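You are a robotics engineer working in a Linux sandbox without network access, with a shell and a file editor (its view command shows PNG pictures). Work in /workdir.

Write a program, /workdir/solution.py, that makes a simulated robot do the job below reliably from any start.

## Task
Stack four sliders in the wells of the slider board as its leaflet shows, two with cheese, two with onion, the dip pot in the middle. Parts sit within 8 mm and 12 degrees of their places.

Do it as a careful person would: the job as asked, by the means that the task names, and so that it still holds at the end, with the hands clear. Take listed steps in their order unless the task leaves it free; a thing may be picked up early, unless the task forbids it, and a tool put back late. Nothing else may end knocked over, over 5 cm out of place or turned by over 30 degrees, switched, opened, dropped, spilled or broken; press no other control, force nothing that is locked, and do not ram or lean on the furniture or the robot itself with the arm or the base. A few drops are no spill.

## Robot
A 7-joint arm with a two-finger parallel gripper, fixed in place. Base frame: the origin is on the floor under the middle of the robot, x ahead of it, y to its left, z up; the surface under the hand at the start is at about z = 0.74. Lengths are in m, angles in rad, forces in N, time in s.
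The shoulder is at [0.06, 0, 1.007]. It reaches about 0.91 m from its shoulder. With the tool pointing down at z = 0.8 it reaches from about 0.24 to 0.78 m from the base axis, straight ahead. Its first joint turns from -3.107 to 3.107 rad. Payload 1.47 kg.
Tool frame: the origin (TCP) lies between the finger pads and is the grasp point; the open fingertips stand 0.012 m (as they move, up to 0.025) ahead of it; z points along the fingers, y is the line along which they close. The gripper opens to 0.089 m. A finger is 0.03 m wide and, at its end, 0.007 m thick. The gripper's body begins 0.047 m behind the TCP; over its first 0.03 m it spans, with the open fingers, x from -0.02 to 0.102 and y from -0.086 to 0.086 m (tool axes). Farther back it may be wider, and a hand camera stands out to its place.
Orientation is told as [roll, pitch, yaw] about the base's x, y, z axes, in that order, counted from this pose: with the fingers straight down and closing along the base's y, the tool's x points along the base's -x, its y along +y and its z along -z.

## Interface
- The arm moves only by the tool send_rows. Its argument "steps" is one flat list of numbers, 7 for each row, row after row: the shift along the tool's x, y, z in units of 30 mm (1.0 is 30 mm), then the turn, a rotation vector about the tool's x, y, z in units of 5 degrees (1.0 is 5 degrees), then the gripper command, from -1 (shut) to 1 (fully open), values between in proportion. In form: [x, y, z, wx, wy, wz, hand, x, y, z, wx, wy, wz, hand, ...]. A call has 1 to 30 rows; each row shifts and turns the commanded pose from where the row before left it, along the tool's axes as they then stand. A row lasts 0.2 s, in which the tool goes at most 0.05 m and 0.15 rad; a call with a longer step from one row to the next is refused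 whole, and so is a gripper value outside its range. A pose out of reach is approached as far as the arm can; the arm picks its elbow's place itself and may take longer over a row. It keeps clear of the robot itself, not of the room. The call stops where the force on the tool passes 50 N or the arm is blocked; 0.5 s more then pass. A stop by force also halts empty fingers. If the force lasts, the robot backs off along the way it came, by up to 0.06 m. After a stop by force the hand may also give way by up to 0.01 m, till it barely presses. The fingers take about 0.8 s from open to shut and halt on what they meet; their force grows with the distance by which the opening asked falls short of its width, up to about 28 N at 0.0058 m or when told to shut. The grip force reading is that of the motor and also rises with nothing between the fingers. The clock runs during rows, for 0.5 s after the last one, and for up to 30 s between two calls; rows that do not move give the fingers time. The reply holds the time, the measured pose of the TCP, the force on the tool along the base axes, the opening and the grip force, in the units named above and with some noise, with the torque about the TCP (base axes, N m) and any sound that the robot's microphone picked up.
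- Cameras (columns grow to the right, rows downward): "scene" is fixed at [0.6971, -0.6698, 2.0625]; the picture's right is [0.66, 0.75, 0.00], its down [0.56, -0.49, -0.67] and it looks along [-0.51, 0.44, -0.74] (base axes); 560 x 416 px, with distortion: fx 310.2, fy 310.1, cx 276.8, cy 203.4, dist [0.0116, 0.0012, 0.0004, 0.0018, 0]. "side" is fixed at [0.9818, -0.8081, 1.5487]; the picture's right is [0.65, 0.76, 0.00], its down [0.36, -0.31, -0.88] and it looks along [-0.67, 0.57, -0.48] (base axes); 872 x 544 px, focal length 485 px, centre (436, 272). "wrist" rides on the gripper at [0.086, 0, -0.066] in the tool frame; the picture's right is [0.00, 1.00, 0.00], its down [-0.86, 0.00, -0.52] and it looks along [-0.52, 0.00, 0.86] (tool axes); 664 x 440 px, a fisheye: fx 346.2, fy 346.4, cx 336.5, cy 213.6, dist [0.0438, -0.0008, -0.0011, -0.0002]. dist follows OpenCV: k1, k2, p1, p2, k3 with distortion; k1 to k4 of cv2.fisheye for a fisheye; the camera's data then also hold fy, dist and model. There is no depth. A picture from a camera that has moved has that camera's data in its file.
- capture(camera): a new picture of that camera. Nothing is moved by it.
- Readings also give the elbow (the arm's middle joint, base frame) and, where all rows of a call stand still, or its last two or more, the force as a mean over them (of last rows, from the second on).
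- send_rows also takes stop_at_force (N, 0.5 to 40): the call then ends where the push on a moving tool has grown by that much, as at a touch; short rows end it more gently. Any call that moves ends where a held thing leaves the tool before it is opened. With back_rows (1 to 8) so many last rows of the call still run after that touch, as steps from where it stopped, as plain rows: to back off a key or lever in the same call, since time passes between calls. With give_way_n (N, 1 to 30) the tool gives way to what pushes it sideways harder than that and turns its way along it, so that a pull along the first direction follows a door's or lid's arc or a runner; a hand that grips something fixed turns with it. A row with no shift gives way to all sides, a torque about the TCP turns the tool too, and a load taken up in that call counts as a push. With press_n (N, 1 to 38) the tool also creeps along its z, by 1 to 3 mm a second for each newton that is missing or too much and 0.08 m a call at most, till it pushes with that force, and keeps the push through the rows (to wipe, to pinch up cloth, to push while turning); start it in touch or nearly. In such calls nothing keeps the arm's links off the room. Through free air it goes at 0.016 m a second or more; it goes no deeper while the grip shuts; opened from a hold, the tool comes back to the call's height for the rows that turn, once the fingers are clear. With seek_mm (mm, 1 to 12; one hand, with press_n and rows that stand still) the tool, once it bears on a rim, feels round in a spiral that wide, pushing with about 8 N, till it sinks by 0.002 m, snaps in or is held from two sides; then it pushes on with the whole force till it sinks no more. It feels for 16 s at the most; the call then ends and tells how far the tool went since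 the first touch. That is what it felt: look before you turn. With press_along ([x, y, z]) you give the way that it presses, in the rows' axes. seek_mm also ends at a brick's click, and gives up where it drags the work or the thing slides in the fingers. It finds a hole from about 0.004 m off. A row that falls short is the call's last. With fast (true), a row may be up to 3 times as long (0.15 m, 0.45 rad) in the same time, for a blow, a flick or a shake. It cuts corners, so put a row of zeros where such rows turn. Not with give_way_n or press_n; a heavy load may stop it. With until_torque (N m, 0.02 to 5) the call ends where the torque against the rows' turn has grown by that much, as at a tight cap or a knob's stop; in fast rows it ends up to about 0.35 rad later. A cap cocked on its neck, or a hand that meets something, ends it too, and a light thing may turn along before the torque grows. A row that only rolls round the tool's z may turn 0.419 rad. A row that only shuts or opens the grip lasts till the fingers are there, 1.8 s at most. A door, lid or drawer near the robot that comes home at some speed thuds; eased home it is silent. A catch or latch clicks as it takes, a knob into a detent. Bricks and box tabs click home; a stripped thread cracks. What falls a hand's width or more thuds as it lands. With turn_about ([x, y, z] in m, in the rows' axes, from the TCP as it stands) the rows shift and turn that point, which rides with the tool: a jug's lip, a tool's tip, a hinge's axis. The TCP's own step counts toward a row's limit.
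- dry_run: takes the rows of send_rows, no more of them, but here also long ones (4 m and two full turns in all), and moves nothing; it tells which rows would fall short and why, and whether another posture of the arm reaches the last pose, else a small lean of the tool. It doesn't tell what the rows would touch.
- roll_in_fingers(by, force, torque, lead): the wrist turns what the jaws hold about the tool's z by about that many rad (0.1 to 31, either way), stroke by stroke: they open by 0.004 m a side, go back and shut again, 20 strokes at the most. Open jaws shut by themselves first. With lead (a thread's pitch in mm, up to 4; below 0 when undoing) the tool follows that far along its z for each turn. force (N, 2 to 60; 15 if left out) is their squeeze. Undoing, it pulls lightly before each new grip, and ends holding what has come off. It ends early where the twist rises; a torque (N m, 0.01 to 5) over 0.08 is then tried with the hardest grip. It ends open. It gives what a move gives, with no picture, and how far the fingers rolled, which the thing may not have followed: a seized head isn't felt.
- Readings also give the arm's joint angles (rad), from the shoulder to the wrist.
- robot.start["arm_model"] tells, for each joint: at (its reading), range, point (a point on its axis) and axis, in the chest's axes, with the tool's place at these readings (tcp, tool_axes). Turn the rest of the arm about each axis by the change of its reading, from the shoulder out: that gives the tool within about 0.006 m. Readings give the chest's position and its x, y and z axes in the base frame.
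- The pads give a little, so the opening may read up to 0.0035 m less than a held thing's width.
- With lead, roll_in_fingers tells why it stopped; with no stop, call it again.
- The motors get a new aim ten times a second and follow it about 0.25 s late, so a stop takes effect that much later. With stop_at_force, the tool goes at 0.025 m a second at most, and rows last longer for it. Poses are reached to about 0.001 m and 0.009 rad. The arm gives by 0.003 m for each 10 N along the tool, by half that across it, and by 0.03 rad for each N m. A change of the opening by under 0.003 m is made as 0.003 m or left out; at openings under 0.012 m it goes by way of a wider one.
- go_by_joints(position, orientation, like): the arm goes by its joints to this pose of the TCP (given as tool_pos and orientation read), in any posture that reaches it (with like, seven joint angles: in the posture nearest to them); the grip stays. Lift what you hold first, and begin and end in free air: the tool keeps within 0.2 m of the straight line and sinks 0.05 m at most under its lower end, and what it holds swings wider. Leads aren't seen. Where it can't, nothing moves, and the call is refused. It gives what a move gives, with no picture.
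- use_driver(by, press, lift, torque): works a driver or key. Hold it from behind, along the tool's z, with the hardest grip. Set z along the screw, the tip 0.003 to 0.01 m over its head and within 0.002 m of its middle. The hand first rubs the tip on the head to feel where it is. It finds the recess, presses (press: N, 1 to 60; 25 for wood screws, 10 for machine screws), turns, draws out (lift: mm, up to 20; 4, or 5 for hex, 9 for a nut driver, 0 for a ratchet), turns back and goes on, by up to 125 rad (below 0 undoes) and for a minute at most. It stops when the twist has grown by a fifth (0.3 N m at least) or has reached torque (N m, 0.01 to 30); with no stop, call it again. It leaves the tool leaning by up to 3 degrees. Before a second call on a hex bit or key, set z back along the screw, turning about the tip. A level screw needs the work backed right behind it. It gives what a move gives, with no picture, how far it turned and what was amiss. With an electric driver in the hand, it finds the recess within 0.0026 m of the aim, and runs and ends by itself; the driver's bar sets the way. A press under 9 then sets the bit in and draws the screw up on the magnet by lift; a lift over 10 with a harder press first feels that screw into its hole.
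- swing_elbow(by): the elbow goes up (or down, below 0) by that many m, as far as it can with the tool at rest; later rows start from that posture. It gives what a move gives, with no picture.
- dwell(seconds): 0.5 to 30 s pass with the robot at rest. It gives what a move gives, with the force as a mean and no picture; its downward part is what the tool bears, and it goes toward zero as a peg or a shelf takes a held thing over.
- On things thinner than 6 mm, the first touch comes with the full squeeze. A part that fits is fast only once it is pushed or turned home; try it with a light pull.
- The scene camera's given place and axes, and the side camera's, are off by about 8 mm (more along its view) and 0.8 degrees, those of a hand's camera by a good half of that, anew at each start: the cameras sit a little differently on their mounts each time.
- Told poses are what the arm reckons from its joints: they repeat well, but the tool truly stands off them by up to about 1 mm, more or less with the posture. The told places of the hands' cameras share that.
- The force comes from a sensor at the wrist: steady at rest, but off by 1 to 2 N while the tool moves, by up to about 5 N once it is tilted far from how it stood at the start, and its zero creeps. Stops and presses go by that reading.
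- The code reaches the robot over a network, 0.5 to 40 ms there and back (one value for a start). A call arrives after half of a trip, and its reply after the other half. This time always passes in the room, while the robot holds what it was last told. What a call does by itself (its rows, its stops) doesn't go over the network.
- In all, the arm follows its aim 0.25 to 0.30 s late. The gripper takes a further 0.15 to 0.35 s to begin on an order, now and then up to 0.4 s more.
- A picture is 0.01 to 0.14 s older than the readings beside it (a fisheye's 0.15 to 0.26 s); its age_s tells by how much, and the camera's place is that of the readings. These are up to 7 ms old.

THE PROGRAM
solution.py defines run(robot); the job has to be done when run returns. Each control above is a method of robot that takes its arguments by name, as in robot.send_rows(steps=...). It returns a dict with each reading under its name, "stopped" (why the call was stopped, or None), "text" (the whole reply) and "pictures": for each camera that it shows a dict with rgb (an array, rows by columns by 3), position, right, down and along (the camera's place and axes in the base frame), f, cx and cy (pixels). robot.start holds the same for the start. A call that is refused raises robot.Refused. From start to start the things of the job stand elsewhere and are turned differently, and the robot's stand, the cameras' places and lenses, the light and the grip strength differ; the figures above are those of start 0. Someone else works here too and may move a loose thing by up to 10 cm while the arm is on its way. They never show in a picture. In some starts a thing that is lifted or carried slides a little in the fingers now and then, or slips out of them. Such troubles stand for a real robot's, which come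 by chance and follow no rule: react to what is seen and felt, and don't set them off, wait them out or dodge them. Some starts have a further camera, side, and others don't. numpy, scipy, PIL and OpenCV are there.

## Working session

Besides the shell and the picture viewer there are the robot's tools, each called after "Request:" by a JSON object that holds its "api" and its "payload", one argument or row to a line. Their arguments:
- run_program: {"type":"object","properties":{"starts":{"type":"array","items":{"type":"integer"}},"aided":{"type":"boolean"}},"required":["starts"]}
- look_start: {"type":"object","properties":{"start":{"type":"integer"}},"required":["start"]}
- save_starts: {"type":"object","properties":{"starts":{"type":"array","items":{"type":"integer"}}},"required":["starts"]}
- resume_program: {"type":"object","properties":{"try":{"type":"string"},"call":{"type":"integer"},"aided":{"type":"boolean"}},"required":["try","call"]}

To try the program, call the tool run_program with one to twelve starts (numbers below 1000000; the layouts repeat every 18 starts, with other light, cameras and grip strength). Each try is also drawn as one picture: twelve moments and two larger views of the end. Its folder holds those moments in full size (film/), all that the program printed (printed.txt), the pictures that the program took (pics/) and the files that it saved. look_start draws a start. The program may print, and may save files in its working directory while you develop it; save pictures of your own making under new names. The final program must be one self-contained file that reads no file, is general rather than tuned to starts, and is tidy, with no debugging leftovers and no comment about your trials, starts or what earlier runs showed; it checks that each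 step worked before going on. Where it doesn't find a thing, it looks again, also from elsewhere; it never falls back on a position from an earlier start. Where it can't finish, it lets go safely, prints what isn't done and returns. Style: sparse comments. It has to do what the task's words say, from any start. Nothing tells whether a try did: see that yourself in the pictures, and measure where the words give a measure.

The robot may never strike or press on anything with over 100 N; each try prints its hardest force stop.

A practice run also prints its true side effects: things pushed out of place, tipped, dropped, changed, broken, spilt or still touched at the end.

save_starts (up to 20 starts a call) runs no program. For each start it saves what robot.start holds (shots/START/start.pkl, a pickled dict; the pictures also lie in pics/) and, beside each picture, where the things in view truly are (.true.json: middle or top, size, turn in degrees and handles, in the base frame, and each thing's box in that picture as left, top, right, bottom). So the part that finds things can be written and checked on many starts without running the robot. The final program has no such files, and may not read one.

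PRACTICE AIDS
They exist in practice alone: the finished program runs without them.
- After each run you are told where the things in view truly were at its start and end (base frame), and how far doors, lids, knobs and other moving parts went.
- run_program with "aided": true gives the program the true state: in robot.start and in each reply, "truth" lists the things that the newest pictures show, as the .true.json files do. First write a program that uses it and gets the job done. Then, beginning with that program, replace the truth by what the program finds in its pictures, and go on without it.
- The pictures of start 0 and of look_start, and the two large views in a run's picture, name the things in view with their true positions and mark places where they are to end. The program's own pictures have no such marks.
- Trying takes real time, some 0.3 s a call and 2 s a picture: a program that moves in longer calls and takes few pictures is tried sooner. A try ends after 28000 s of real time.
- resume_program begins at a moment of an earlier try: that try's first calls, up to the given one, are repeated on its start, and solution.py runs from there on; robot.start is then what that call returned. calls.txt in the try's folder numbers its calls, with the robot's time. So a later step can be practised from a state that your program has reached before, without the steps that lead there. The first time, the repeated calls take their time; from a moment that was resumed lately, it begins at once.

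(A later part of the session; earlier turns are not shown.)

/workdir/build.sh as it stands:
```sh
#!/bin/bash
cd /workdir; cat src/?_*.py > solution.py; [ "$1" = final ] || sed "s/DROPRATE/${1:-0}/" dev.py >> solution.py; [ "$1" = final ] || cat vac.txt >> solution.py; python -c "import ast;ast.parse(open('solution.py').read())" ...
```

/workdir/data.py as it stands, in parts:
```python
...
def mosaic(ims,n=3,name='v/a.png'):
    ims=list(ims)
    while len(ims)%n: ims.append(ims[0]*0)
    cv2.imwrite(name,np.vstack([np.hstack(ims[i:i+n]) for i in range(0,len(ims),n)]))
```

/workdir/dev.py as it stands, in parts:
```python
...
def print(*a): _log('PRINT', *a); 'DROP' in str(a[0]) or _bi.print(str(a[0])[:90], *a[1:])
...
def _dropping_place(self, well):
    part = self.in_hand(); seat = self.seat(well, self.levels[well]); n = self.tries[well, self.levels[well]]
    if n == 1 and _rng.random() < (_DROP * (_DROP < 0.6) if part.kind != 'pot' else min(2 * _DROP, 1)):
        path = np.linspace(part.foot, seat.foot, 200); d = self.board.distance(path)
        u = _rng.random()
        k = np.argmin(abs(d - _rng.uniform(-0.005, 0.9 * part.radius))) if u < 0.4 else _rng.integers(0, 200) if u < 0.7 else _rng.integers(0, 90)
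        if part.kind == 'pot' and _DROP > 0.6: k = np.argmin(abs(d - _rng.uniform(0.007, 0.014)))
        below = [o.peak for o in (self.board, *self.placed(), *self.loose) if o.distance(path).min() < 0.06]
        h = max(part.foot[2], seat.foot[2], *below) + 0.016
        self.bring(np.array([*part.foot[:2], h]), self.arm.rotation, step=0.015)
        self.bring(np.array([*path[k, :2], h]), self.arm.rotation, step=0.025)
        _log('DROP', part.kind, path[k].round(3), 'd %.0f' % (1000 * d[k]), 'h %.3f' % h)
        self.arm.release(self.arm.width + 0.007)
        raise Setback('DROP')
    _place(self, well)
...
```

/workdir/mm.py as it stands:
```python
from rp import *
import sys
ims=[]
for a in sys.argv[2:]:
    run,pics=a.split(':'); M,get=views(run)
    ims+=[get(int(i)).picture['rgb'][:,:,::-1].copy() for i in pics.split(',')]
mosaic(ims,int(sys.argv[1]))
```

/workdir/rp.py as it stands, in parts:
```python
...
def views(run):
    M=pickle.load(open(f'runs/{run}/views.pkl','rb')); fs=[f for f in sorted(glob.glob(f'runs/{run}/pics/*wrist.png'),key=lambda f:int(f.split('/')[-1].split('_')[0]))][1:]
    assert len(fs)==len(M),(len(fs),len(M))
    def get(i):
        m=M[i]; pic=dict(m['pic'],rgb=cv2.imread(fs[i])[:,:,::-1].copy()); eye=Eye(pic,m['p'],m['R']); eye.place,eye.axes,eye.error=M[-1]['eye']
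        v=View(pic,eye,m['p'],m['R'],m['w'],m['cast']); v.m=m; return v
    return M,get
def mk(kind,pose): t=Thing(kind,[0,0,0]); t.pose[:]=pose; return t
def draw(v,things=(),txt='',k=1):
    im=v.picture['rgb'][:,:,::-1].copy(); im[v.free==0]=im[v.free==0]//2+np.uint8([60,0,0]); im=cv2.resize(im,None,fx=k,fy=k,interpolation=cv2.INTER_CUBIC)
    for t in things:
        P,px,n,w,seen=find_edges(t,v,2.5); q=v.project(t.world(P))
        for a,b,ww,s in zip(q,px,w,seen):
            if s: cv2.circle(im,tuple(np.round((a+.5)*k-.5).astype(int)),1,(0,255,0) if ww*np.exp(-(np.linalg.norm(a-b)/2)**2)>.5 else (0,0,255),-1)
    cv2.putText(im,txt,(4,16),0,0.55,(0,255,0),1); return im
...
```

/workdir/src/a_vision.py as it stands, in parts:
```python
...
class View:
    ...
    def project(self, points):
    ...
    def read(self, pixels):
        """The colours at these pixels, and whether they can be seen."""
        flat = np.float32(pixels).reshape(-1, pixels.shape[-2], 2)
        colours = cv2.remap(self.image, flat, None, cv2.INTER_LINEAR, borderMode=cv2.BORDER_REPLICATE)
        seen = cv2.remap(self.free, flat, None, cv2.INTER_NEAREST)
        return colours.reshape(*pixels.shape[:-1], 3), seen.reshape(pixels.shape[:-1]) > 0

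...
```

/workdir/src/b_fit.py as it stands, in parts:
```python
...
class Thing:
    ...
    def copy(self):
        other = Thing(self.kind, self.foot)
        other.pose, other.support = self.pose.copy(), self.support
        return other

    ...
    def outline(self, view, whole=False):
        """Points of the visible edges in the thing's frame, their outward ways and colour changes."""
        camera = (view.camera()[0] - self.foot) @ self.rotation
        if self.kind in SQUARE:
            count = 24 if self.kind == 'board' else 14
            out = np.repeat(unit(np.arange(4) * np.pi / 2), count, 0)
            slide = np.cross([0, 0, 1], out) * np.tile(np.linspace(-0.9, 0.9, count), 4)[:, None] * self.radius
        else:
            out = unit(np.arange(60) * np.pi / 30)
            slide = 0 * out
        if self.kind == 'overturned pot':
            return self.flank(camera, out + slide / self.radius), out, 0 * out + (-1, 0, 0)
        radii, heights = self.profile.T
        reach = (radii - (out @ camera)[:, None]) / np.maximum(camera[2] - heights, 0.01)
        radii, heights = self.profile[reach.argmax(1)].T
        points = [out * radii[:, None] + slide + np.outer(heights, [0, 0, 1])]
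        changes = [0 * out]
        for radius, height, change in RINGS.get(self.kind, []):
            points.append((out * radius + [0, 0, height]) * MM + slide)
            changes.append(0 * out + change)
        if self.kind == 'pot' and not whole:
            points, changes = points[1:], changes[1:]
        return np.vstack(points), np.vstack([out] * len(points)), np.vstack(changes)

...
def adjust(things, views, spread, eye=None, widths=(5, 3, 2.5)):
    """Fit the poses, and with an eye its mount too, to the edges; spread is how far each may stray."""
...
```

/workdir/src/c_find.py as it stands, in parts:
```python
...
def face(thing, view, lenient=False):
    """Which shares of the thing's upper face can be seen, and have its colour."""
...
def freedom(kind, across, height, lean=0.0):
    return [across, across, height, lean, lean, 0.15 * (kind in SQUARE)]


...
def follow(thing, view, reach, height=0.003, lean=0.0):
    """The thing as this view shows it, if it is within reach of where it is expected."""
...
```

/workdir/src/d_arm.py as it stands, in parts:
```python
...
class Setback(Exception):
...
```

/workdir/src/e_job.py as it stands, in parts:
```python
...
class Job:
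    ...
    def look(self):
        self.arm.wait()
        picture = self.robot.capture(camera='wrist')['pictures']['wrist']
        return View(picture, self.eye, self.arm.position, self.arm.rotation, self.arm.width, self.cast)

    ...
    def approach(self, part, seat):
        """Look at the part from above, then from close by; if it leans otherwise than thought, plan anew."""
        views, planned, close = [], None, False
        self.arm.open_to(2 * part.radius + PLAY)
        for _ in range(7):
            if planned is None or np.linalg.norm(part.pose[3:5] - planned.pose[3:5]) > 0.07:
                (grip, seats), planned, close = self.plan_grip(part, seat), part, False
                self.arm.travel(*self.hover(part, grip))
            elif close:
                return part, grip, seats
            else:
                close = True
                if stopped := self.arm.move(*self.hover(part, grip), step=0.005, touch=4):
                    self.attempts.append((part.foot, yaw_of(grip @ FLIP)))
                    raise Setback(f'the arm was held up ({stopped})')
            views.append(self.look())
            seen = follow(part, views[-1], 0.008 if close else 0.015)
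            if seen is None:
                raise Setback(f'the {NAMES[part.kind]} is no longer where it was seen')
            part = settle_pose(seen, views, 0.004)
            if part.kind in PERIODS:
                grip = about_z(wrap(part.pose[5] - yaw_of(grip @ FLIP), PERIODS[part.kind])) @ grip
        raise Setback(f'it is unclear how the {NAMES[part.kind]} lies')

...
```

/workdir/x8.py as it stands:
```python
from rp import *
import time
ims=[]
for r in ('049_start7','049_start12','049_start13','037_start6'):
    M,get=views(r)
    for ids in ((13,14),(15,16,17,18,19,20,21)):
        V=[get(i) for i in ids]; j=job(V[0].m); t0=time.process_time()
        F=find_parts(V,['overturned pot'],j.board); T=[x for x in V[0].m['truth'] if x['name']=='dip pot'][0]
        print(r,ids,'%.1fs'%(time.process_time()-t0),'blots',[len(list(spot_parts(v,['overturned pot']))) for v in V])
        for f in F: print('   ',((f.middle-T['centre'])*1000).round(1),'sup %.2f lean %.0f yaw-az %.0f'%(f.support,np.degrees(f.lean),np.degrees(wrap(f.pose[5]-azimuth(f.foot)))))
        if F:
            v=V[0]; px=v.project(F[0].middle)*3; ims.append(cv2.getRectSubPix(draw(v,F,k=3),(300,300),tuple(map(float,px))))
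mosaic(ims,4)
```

```bash
cd /workdir && for r in 050_start13 050_start7 050_start6; do echo == $r; grep -vE "^ *[0-9.]+    \.|STOCK (base|patty|top|onion|cheese)" runs/$r/trace.txt | sed -n '/DROP/,$p' | head -46 | cut -c1-150; done; python mm.py 3 050_start7:16,17,18 050_start6:16,17,18 050_start13:16,17,18
```

```text
== 050_start13
  78.5 DROP pot [0.302 0.351 0.744] d 14 h 0.773
  80.7 PRINT Trying again: DROP.
  87.5 PIC 13
  89.9 PIC 14
  89.9 STOCK overturned pot [277.2, 318.0, 741.0] lean 0.0 sup 0.82 ERR [-0.8, -1.0, 0.7] tilt 85 dyaw 1.3
  96.3 PIC 15
  96.3 follow board [353.6, 449.6, 739.7] lean 0.0 sup 0.99 ERR [-0.4, -0.4, 0.2] tilt 0 dyaw -0.1
  96.3 PICK overturned pot [277.2, 318.0, 741.0] lean 0.0 sup 0.82 ERR [-0.8, -1.0, 0.7] tilt 85 dyaw 1.3
  96.3 PLAN twist -9 tilt 0 rel 0 roll 0 seats True gap 32.5
  99.0 PIC 16
  99.0 follow overturned pot [277.3, 317.9, 741.0] lean 0.0 sup 0.75 ERR [-0.7, -1.1, 0.7] tilt 85 dyaw 1.1
  99.0 settle_pose overturned pot [277.3, 318.0, 741.0] lean 0.0 sup 0.75 ERR [-0.7, -1.0, 0.8] tilt 85 dyaw 1.0
 103.6 PIC 17
 103.6 follow overturned pot [278.1, 318.8, 741.7] lean 0.0 sup 0.49 ERR [0.1, -0.2, 1.4] tilt 85 dyaw 0.2
 103.6 settle_pose overturned pot [277.6, 318.2, 741.0] lean 0.0 sup 0.58 ERR [-0.4, -0.8, 0.8] tilt 85 dyaw 0.8
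 111.3 GRIPPED 0.0355 7.8
 111.3 STANDUP overturned pot [277.6, 318.2, 741.0] lean 0.0 sup 0.58 ERR [-0.4, -0.8, 0.8] tilt 85 dyaw 1.8
 111.3 REST [0.28  0.454 0.752] lean 0
 112.3 PIC 18
 112.3 MOUTH (np.float64(1.0), np.float64(0.0))
 121.1 LETGO overturned pot [279.7, 453.6, 751.9] lean 0.2 sup 0.58 ERR [-0.3, -0.4, -0.3] tilt 87 dyaw 1.0
 130.1 PIC 19
 132.3 PIC 20
 132.3 STOCK overturned pot [279.9, 453.3, 752.7] lean 0.0 sup 0.94 ERR [-0.1, -0.7, 0.4] tilt 86 dyaw 1.8
 139.7 PIC 21
 139.7 follow board [353.6, 449.7, 739.7] lean 0.0 sup 0.99 ERR [-0.4, -0.3, 0.2] tilt 0 dyaw -0.1
 139.7 PICK overturned pot [279.9, 453.3, 752.7] lean 0.0 sup 0.94 ERR [-0.1, -0.7, 0.4] tilt 86 dyaw 1.8
 139.7 PLAN twist -54 tilt 0 rel 0 roll 0 seats True gap 4.9
 143.3 PIC 22
 143.3 follow overturned pot [280.9, 454.1, 753.8] lean 0.0 sup 0.89 ERR [0.9, 0.1, 1.5] tilt 86 dyaw 1.3
 143.3 settle_pose overturned pot [281.3, 454.1, 754.4] lean 0.0 sup 0.90 ERR [1.3, 0.1, 2.1] tilt 86 dyaw 1.2
 147.3 PIC 23
 147.3 follow overturned pot [282.7, 454.1, 755.1] lean 0.0 sup 0.81 ERR [2.7, 0.1, 2.8] tilt 86 dyaw 1.6
 147.3 settle_pose overturned pot [281.3, 454.0, 754.0] lean 0.0 sup 0.83 ERR [1.3, -0.0, 1.8] tilt 86 dyaw 1.4
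 153.8 GRIPPED 0.0348 6.3
 153.8 STANDUP overturned pot [281.3, 454.0, 754.0] lean 0.0 sup 0.83 ERR [1.3, -0.0, 1.8] tilt 86 dyaw 1.4
 153.8 REST [0.28  0.454 0.752] lean 0
 154.8 PIC 24
 154.8 MOUTH (np.float64(1.0), np.float64(0.9566326530612245))
 156.2 UNWIND [0.63, 0.246, 0.513, 2.033, -0.15, 0.899, 1.063]
 166.8 LETGO pot [280.4, 454.1, 758.4] lean 16.6 sup 0.00 ERR [-1.7, -2.1, 1.7] tilt 18
 175.2 PIC 25
 177.4 PIC 26
 177.4 STOCK pot [280.5, 454.6, 751.8] lean 0.0 sup 0.99 ERR [-0.5, -0.4, -0.2] tilt 0
 183.3 PIC 27
 183.3 follow board [353.8, 449.5, 739.7] lean 0.0 sup 0.99 ERR [-0.2, -1.5, 0.2] tilt 0 dyaw -0.1
== 050_start7
  70.9 DROP pot [0.315 0.412 0.743] d 11 h 0.773
  73.1 PRINT Trying again: DROP.
  79.8 PIC 13
  82.3 PIC 14
  82.3 STOCK overturned pot [287.5, 377.7, 740.1] lean 0.0 sup 0.84 ERR [-0.5, -0.3, -0.1] tilt 85 dyaw -0.4
  88.8 PIC 15
  88.8 follow board [373.4, 500.3, 739.8] lean 0.0 sup 0.99 ERR [0.4, 0.3, 0.3] tilt 0 dyaw 0.4
  88.8 PICK overturned pot [287.5, 377.7, 740.1] lean 0.0 sup 0.84 ERR [-0.5, -0.3, -0.1] tilt 85 dyaw -0.4
  88.8 PLAN twist -10 tilt 0 rel 0 roll 0 seats True gap 31.8
  91.6 PIC 16
  91.6 follow overturned pot [286.9, 377.3, 739.5] lean 0.0 sup 0.73 ERR [-1.1, -0.7, -0.7] tilt 85 dyaw 0.6
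  91.6 settle_pose overturned pot [286.6, 377.0, 738.7] lean 0.0 sup 0.74 ERR [-1.4, -1.0, -1.5] tilt 85 dyaw 0.7
  96.3 PIC 17
  96.3 follow None overturned pot [286.6, 377.0, 738.7] lean 0.0 sup 0.74 ERR [-1.4, -1.0, -1.5] tilt 85 dyaw 0.7
  96.3 PRINT Trying again: the overturned dip pot is no longer where it was seen.
 100.6 PIC 18
 103.1 PIC 19
 103.1 STOCK overturned pot [287.7, 377.8, 740.4] lean 0.0 sup 0.84 ERR [-0.3, -0.2, 0.2] tilt 85 dyaw 0.6
 109.5 PIC 20
 109.5 follow board [373.0, 500.2, 739.8] lean 0.0 sup 0.99 ERR [-0.0, 0.2, 0.3] tilt 0 dyaw 0.4
 109.5 PICK overturned pot [287.7, 377.8, 740.4] lean 0.0 sup 0.84 ERR [-0.3, -0.2, 0.2] tilt 85 dyaw 0.6
 109.5 PLAN twist -9 tilt 0 rel 0 roll 0 seats True gap 30.6
 112.2 PIC 21
 112.2 follow overturned pot [287.0, 377.4, 739.5] lean 0.0 sup 0.70 ERR [-1.0, -0.6, -0.7] tilt 85 dyaw 1.0
 112.2 settle_pose overturned pot [286.7, 377.0, 738.7] lean 0.0 sup 0.73 ERR [-1.3, -1.0, -1.6] tilt 85 dyaw 0.5
 117.1 PIC 22
 117.1 follow None overturned pot [286.7, 377.0, 738.7] lean 0.0 sup 0.73 ERR [-1.3, -1.0, -1.6] tilt 85 dyaw 0.5
 117.1 PRINT Trying again: the overturned dip pot is no longer where it was seen.
 120.8 PIC 23
 123.3 PIC 24
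 123.3 STOCK overturned pot [287.4, 377.6, 740.0] lean 0.0 sup 0.84 ERR [-0.6, -0.4, -0.2] tilt 85 dyaw 0.3
 130.2 PIC 25
 130.2 follow board [373.2, 500.2, 739.8] lean 0.0 sup 0.99 ERR [0.2, 0.2, 0.3] tilt 0 dyaw 0.4
 130.2 PICK overturned pot [287.4, 377.6, 740.0] lean 0.0 sup 0.84 ERR [-0.6, -0.4, -0.2] tilt 85 dyaw 0.3
 130.2 PLAN twist -10 tilt 0 rel 0 roll 0 seats True gap 31.2
 132.9 PIC 26
 132.9 follow overturned pot [287.0, 377.3, 739.1] lean 0.0 sup 0.76 ERR [-1.0, -0.7, -1.1] tilt 85 dyaw -0.1
 132.9 settle_pose overturned pot [286.7, 376.9, 738.2] lean 0.0 sup 0.77 ERR [-1.3, -1.1, -2.1] tilt 85 dyaw -0.3
 137.9 PIC 27
 137.9 follow None overturned pot [286.7, 376.9, 738.2] lean 0.0 sup 0.77 ERR [-1.3, -1.1, -2.1] tilt 85 dyaw -0.3
 137.9 PRINT Trying again: the overturned dip pot is no longer where it was seen.
 141.7 PIC 28
 144.2 PIC 29
 144.2 STOCK overturned pot [287.4, 377.7, 740.1] lean 0.0 sup 0.85 ERR [-0.6, -0.3, -0.1] tilt 85 dyaw 0.2
 150.1 PIC 30
 150.1 follow board [373.0, 500.3, 739.8] lean 0.0 sup 0.99 ERR [-0.0, 0.3, 0.3] tilt 0 dyaw 0.5
== 050_start6
  73.7 DROP pot [0.274 0.45  0.745] d 13 h 0.772
  75.9 PRINT Trying again: DROP.
  82.6 PIC 13
  85.0 PIC 14
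  85.0 STOCK overturned pot [238.8, 423.3, 739.3] lean 0.0 sup 0.85 ERR [-0.2, 0.3, -1.0] tilt 85 dyaw -1.5
  91.2 PIC 15
  91.2 follow board [343.9, 529.5, 739.1] lean 0.0 sup 0.99 ERR [-0.1, 0.5, -0.4] tilt 0 dyaw 0.4
  91.2 PICK overturned pot [238.8, 423.3, 739.3] lean 0.0 sup 0.85 ERR [-0.2, 0.3, -1.0] tilt 85 dyaw -1.5
  91.2 PLAN twist -33 tilt 0 rel 0 roll 0 seats True gap 10.3
  94.3 PIC 16
  94.3 follow overturned pot [238.3, 422.7, 738.9] lean 0.0 sup 0.72 ERR [-0.7, -0.3, -1.3] tilt 85 dyaw -0.8
  94.3 settle_pose overturned pot [238.0, 422.6, 738.4] lean 0.0 sup 0.73 ERR [-1.0, -0.4, -1.8] tilt 85 dyaw -0.5
  99.2 PIC 17
  99.2 follow None overturned pot [238.0, 422.6, 738.4] lean 0.0 sup 0.73 ERR [-1.0, -0.4, -1.8] tilt 85 dyaw -0.5
  99.2 PRINT Trying again: the overturned dip pot is no longer where it was seen.
 103.5 PIC 18
 105.9 PIC 19
 105.9 STOCK overturned pot [238.9, 423.0, 739.2] lean 0.0 sup 0.89 ERR [-0.1, -0.0, -1.0] tilt 85 dyaw -0.7
 111.8 PIC 20
 111.8 follow board [343.8, 529.3, 739.1] lean 0.0 sup 0.99 ERR [-0.2, 0.3, -0.4] tilt 0 dyaw 0.4
 111.8 PICK overturned pot [238.9, 423.0, 739.2] lean 0.0 sup 0.89 ERR [-0.1, -0.0, -1.0] tilt 85 dyaw -0.7
 111.8 PLAN twist -32 tilt 0 rel 0 roll 0 seats True gap 10.4
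 114.9 PIC 21
 114.9 follow overturned pot [238.7, 422.8, 739.2] lean 0.0 sup 0.75 ERR [-0.3, -0.2, -1.1] tilt 85 dyaw -0.5
 114.9 settle_pose overturned pot [238.6, 422.7, 739.1] lean 0.0 sup 0.75 ERR [-0.4, -0.3, -1.2] tilt 85 dyaw -0.5
 119.6 PIC 22
 119.6 follow None overturned pot [238.6, 422.7, 739.1] lean 0.0 sup 0.75 ERR [-0.4, -0.3, -1.2] tilt 85 dyaw -0.5
 119.6 PRINT Trying again: the overturned dip pot is no longer where it was seen.
 124.0 PIC 23
 126.4 PIC 24
 126.4 STOCK overturned pot [238.8, 423.1, 739.6] lean 0.0 sup 0.86 ERR [-0.2, 0.1, -0.7] tilt 85 dyaw -1.7
 132.4 PIC 25
 132.4 follow board [344.1, 529.3, 739.1] lean 0.0 sup 0.99 ERR [0.1, 0.3, -0.4] tilt 0 dyaw 0.3
 132.4 PICK overturned pot [238.8, 423.1, 739.6] lean 0.0 sup 0.86 ERR [-0.2, 0.1, -0.7] tilt 85 dyaw -1.7
 132.4 PLAN twist -33 tilt 0 rel 0 roll 0 seats True gap 10.3
 135.5 PIC 26
 135.5 follow overturned pot [238.4, 422.7, 738.7] lean 0.0 sup 0.73 ERR [-0.6, -0.3, -1.6] tilt 85 dyaw -1.7
 135.5 settle_pose overturned pot [238.2, 422.5, 738.1] lean 0.0 sup 0.73 ERR [-0.8, -0.5, -2.1] tilt 85 dyaw -1.6
 140.4 PIC 27
 140.4 follow None overturned pot [238.2, 422.5, 738.1] lean 0.0 sup 0.73 ERR [-0.8, -0.5, -2.1] tilt 85 dyaw -1.6
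 140.4 PRINT Trying again: the overturned dip pot is no longer where it was seen.
 144.7 PIC 28
 147.1 PIC 29
 147.1 STOCK overturned pot [238.9, 422.9, 739.0] lean 0.0 sup 0.87 ERR [-0.1, -0.1, -1.3] tilt 85 dyaw -1.0
 152.4 PIC 30
 152.4 follow board [343.9, 529.4, 739.1] lean 0.0 sup 0.99 ERR [-0.1, 0.4, -0.4] tilt 0 dyaw 0.3
```

View /workdir/v/a.png

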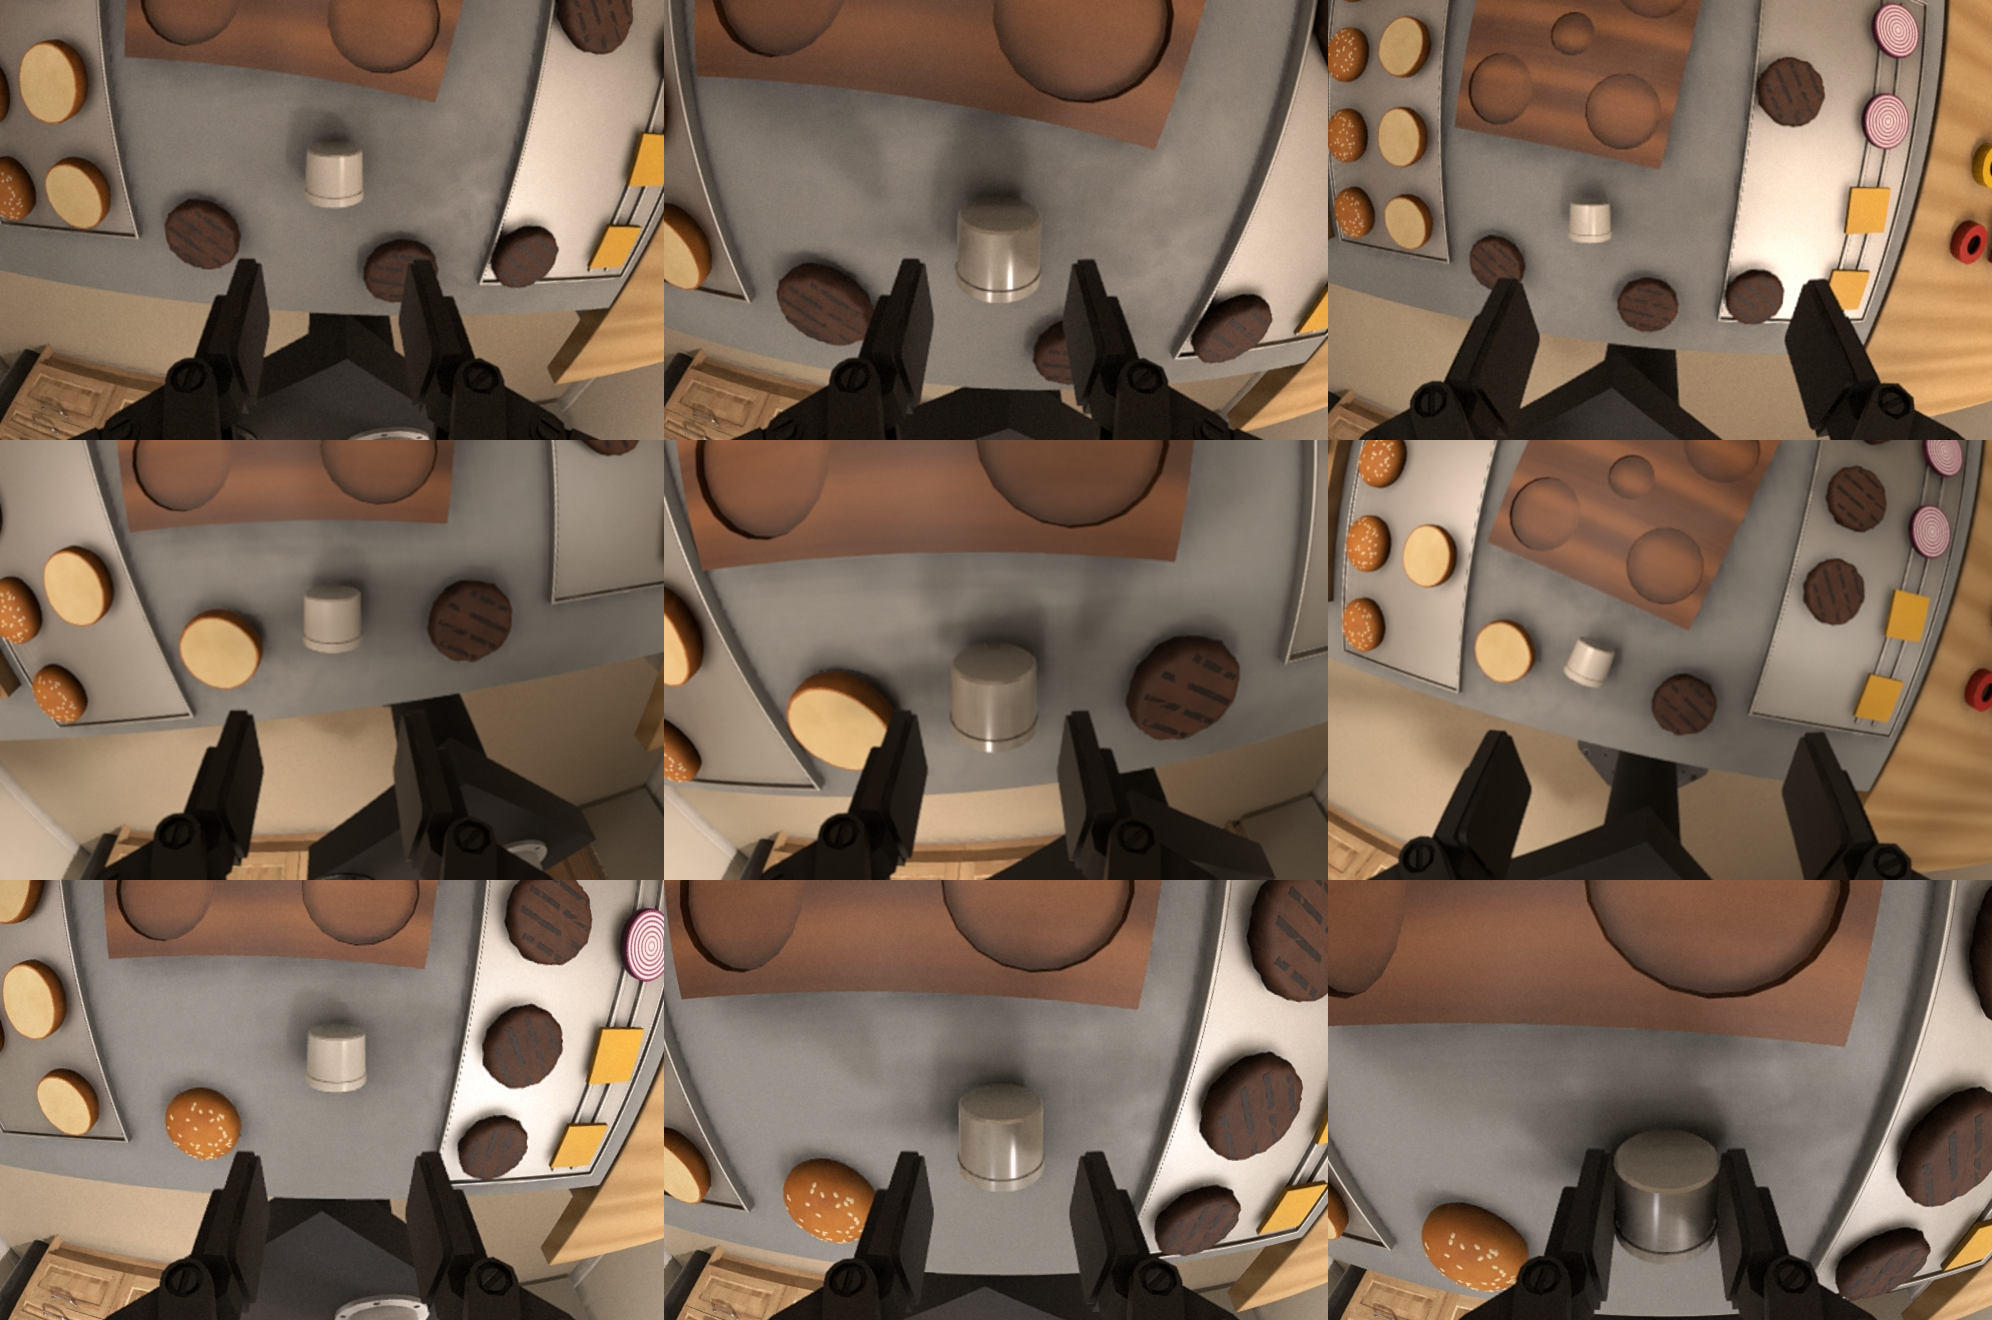

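```bash
cd /workdir && sed -i 's/out + slide \/ self.radius), out, 0 \* out + (-1, 0, 0)/out + slide \/ self.radius), out, 0 * out/' src/b_fit.py && python x8.py && cat > x10.py <<'E'
from rp import *
ims=[]
for r,ids in (('050_start7',(16,17,22)),('050_start6',(16,17,22)),('050_start13',(16,17,22,23))):
    M,get=views(r)
    for i in ids:
        v=get(i); k=max(j for j in range(i) if any(x[0]=='overturned pot' for x in M[j]['loose']))
        t=mk(*[x for x in M[k]['loose'] if x[0]=='overturned pot'][0]); T=[x for x in v.m['truth'] if x['name']=='dip pot'][0]
        g=t.copy(); adjust([g],[v],freedom(t.kind,.003,.003)); f=follow(t,v,.008)
        print(r,i,'sup %.2f'%g.support,np.round(face(g,v,True),2),f and ((f.middle-T['centre'])*1000).round(1),f and round(f.support,2))
        px=v.project(g.middle)*3; ims.append(cv2.getRectSubPix(draw(v,[f or g],k=3),(400,400),tuple(map(float,px))))
mosaic(ims,5)
E
python x10.py
```

```text
049_start7 (13, 14) 0.6s blots [1, 1]
    [-0.6 -0.2  1.2] sup 0.90 lean 0 yaw-az 162
049_start7 (15, 16, 17, 18, 19, 20, 21) 1.0s blots [1, 0, 2, 0, 0, 2, 1]
    [-0.7 -0.1  0.9] sup 0.87 lean 0 yaw-az 163
049_start12 (13, 14) 0.6s blots [1, 1]
    [-0.1 -0.6  0.3] sup 0.92 lean 0 yaw-az 152
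049_start12 (15, 16, 17, 18, 19, 20, 21) 1.9s blots [3, 1, 0, 0, 0, 1, 1]
    [-0.3 -0.8 -0.3] sup 0.88 lean 0 yaw-az 151
049_start13 (13, 14) 0.5s blots [2, 1]
    [ 0.4 -0.6  0.2] sup 0.86 lean 0 yaw-az 169
049_start13 (15, 16, 17, 18, 19, 20, 21) 0.7s blots [0, 0, 0, 0, 0, 1, 1]
    [ 0.  -1.  -0.5] sup 0.89 lean 0 yaw-az 169
037_start6 (13, 14) 0.6s blots [1, 1]
    [ 0.1  0.1 -0.5] sup 0.91 lean 0 yaw-az 141
037_start6 (15, 16, 17, 18, 19, 20, 21) 0.9s blots [1, 0, 1, 0, 0, 1, 1]
    [-0.   0.2  0. ] sup 0.88 lean 0 yaw-az 140
050_start7 16 sup 0.79 [1. 1.] [-1.1 -0.7 -0.5] 0.79
050_start7 17 sup 0.63 [1. 1.] [-0.2  0.8  0.7] 0.63
050_start7 22 sup 0.61 [1. 1.] [-0.3  0.7  0.8] 0.61
050_start6 16 sup 0.79 [1. 1.] [-0.6 -0.2 -1.1] 0.79
050_start6 17 sup 0.61 [1. 1.] [0.7 0.3 0.2] 0.63
050_start6 22 sup 0.64 [1. 1.] [ 0.5  0.3 -0.1] 0.64
050_start13 16 sup 0.79 [1. 1.] [-0.7 -1.   0.8] 0.79
050_start13 17 sup 0.66 [1. 1.] [ 0.1 -0.4  1.2] 0.66
050_start13 22 sup 0.90 [1. 1.] [0.9 0.1 1.5] 0.9
050_start13 23 sup 0.83 [1.   0.97] [2.2 0.  2.4] 0.83
```

View /workdir/v/a.png

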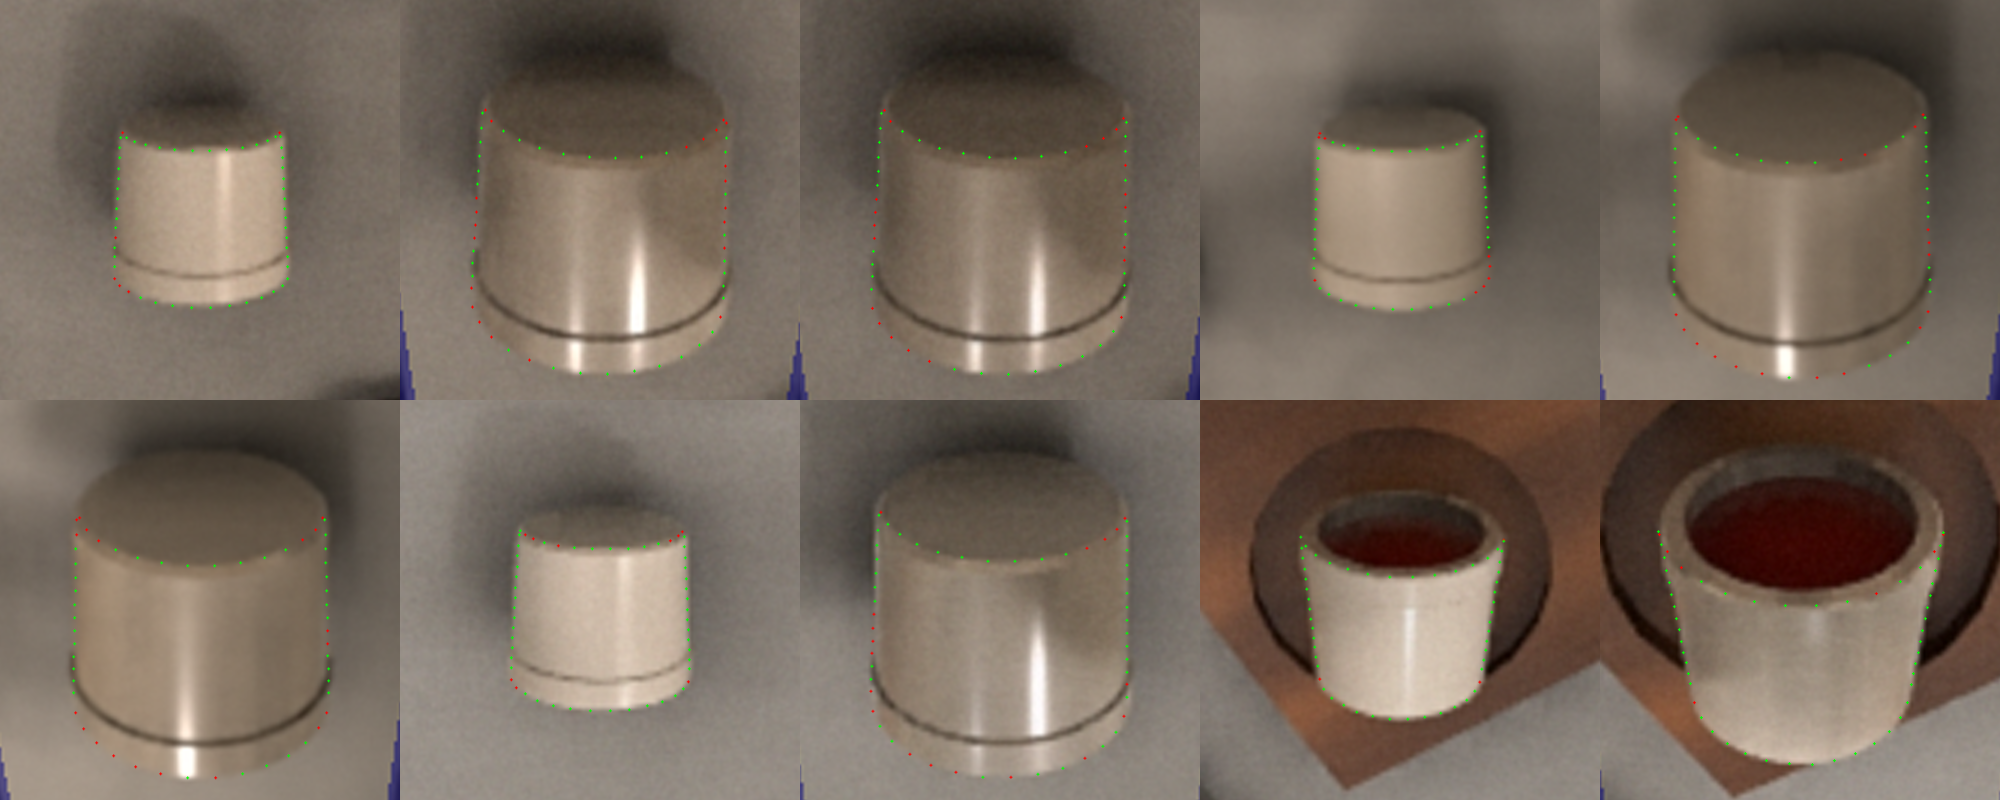

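```bash
cd /workdir && python - <<'E'
def sub(f,a,b,n=1):
    s=open(f).read(); assert s.count(a)>=1,(f,a); open(f,'w').write(s.replace(a,b) if n==0 else s.replace(a,b,n))
f='src/e_job.py'
sub(f,"""                    raise Setback(f'the arm was held up ({stopped})')
            views.append(self.look())
""","""                    raise Setback(f'the arm was held up ({stopped})')
                if part.kind == 'overturned pot':
                    continue  # In the hand's shade it is as grey as the table.
            views.append(self.look())
""")
f='dev.py'
sub(f,"_rng.uniform(0.007, 0.014)","_rng.uniform(0.003, 0.015)")
E
./build.sh 0.9
```

```text
1335 solution.py
```

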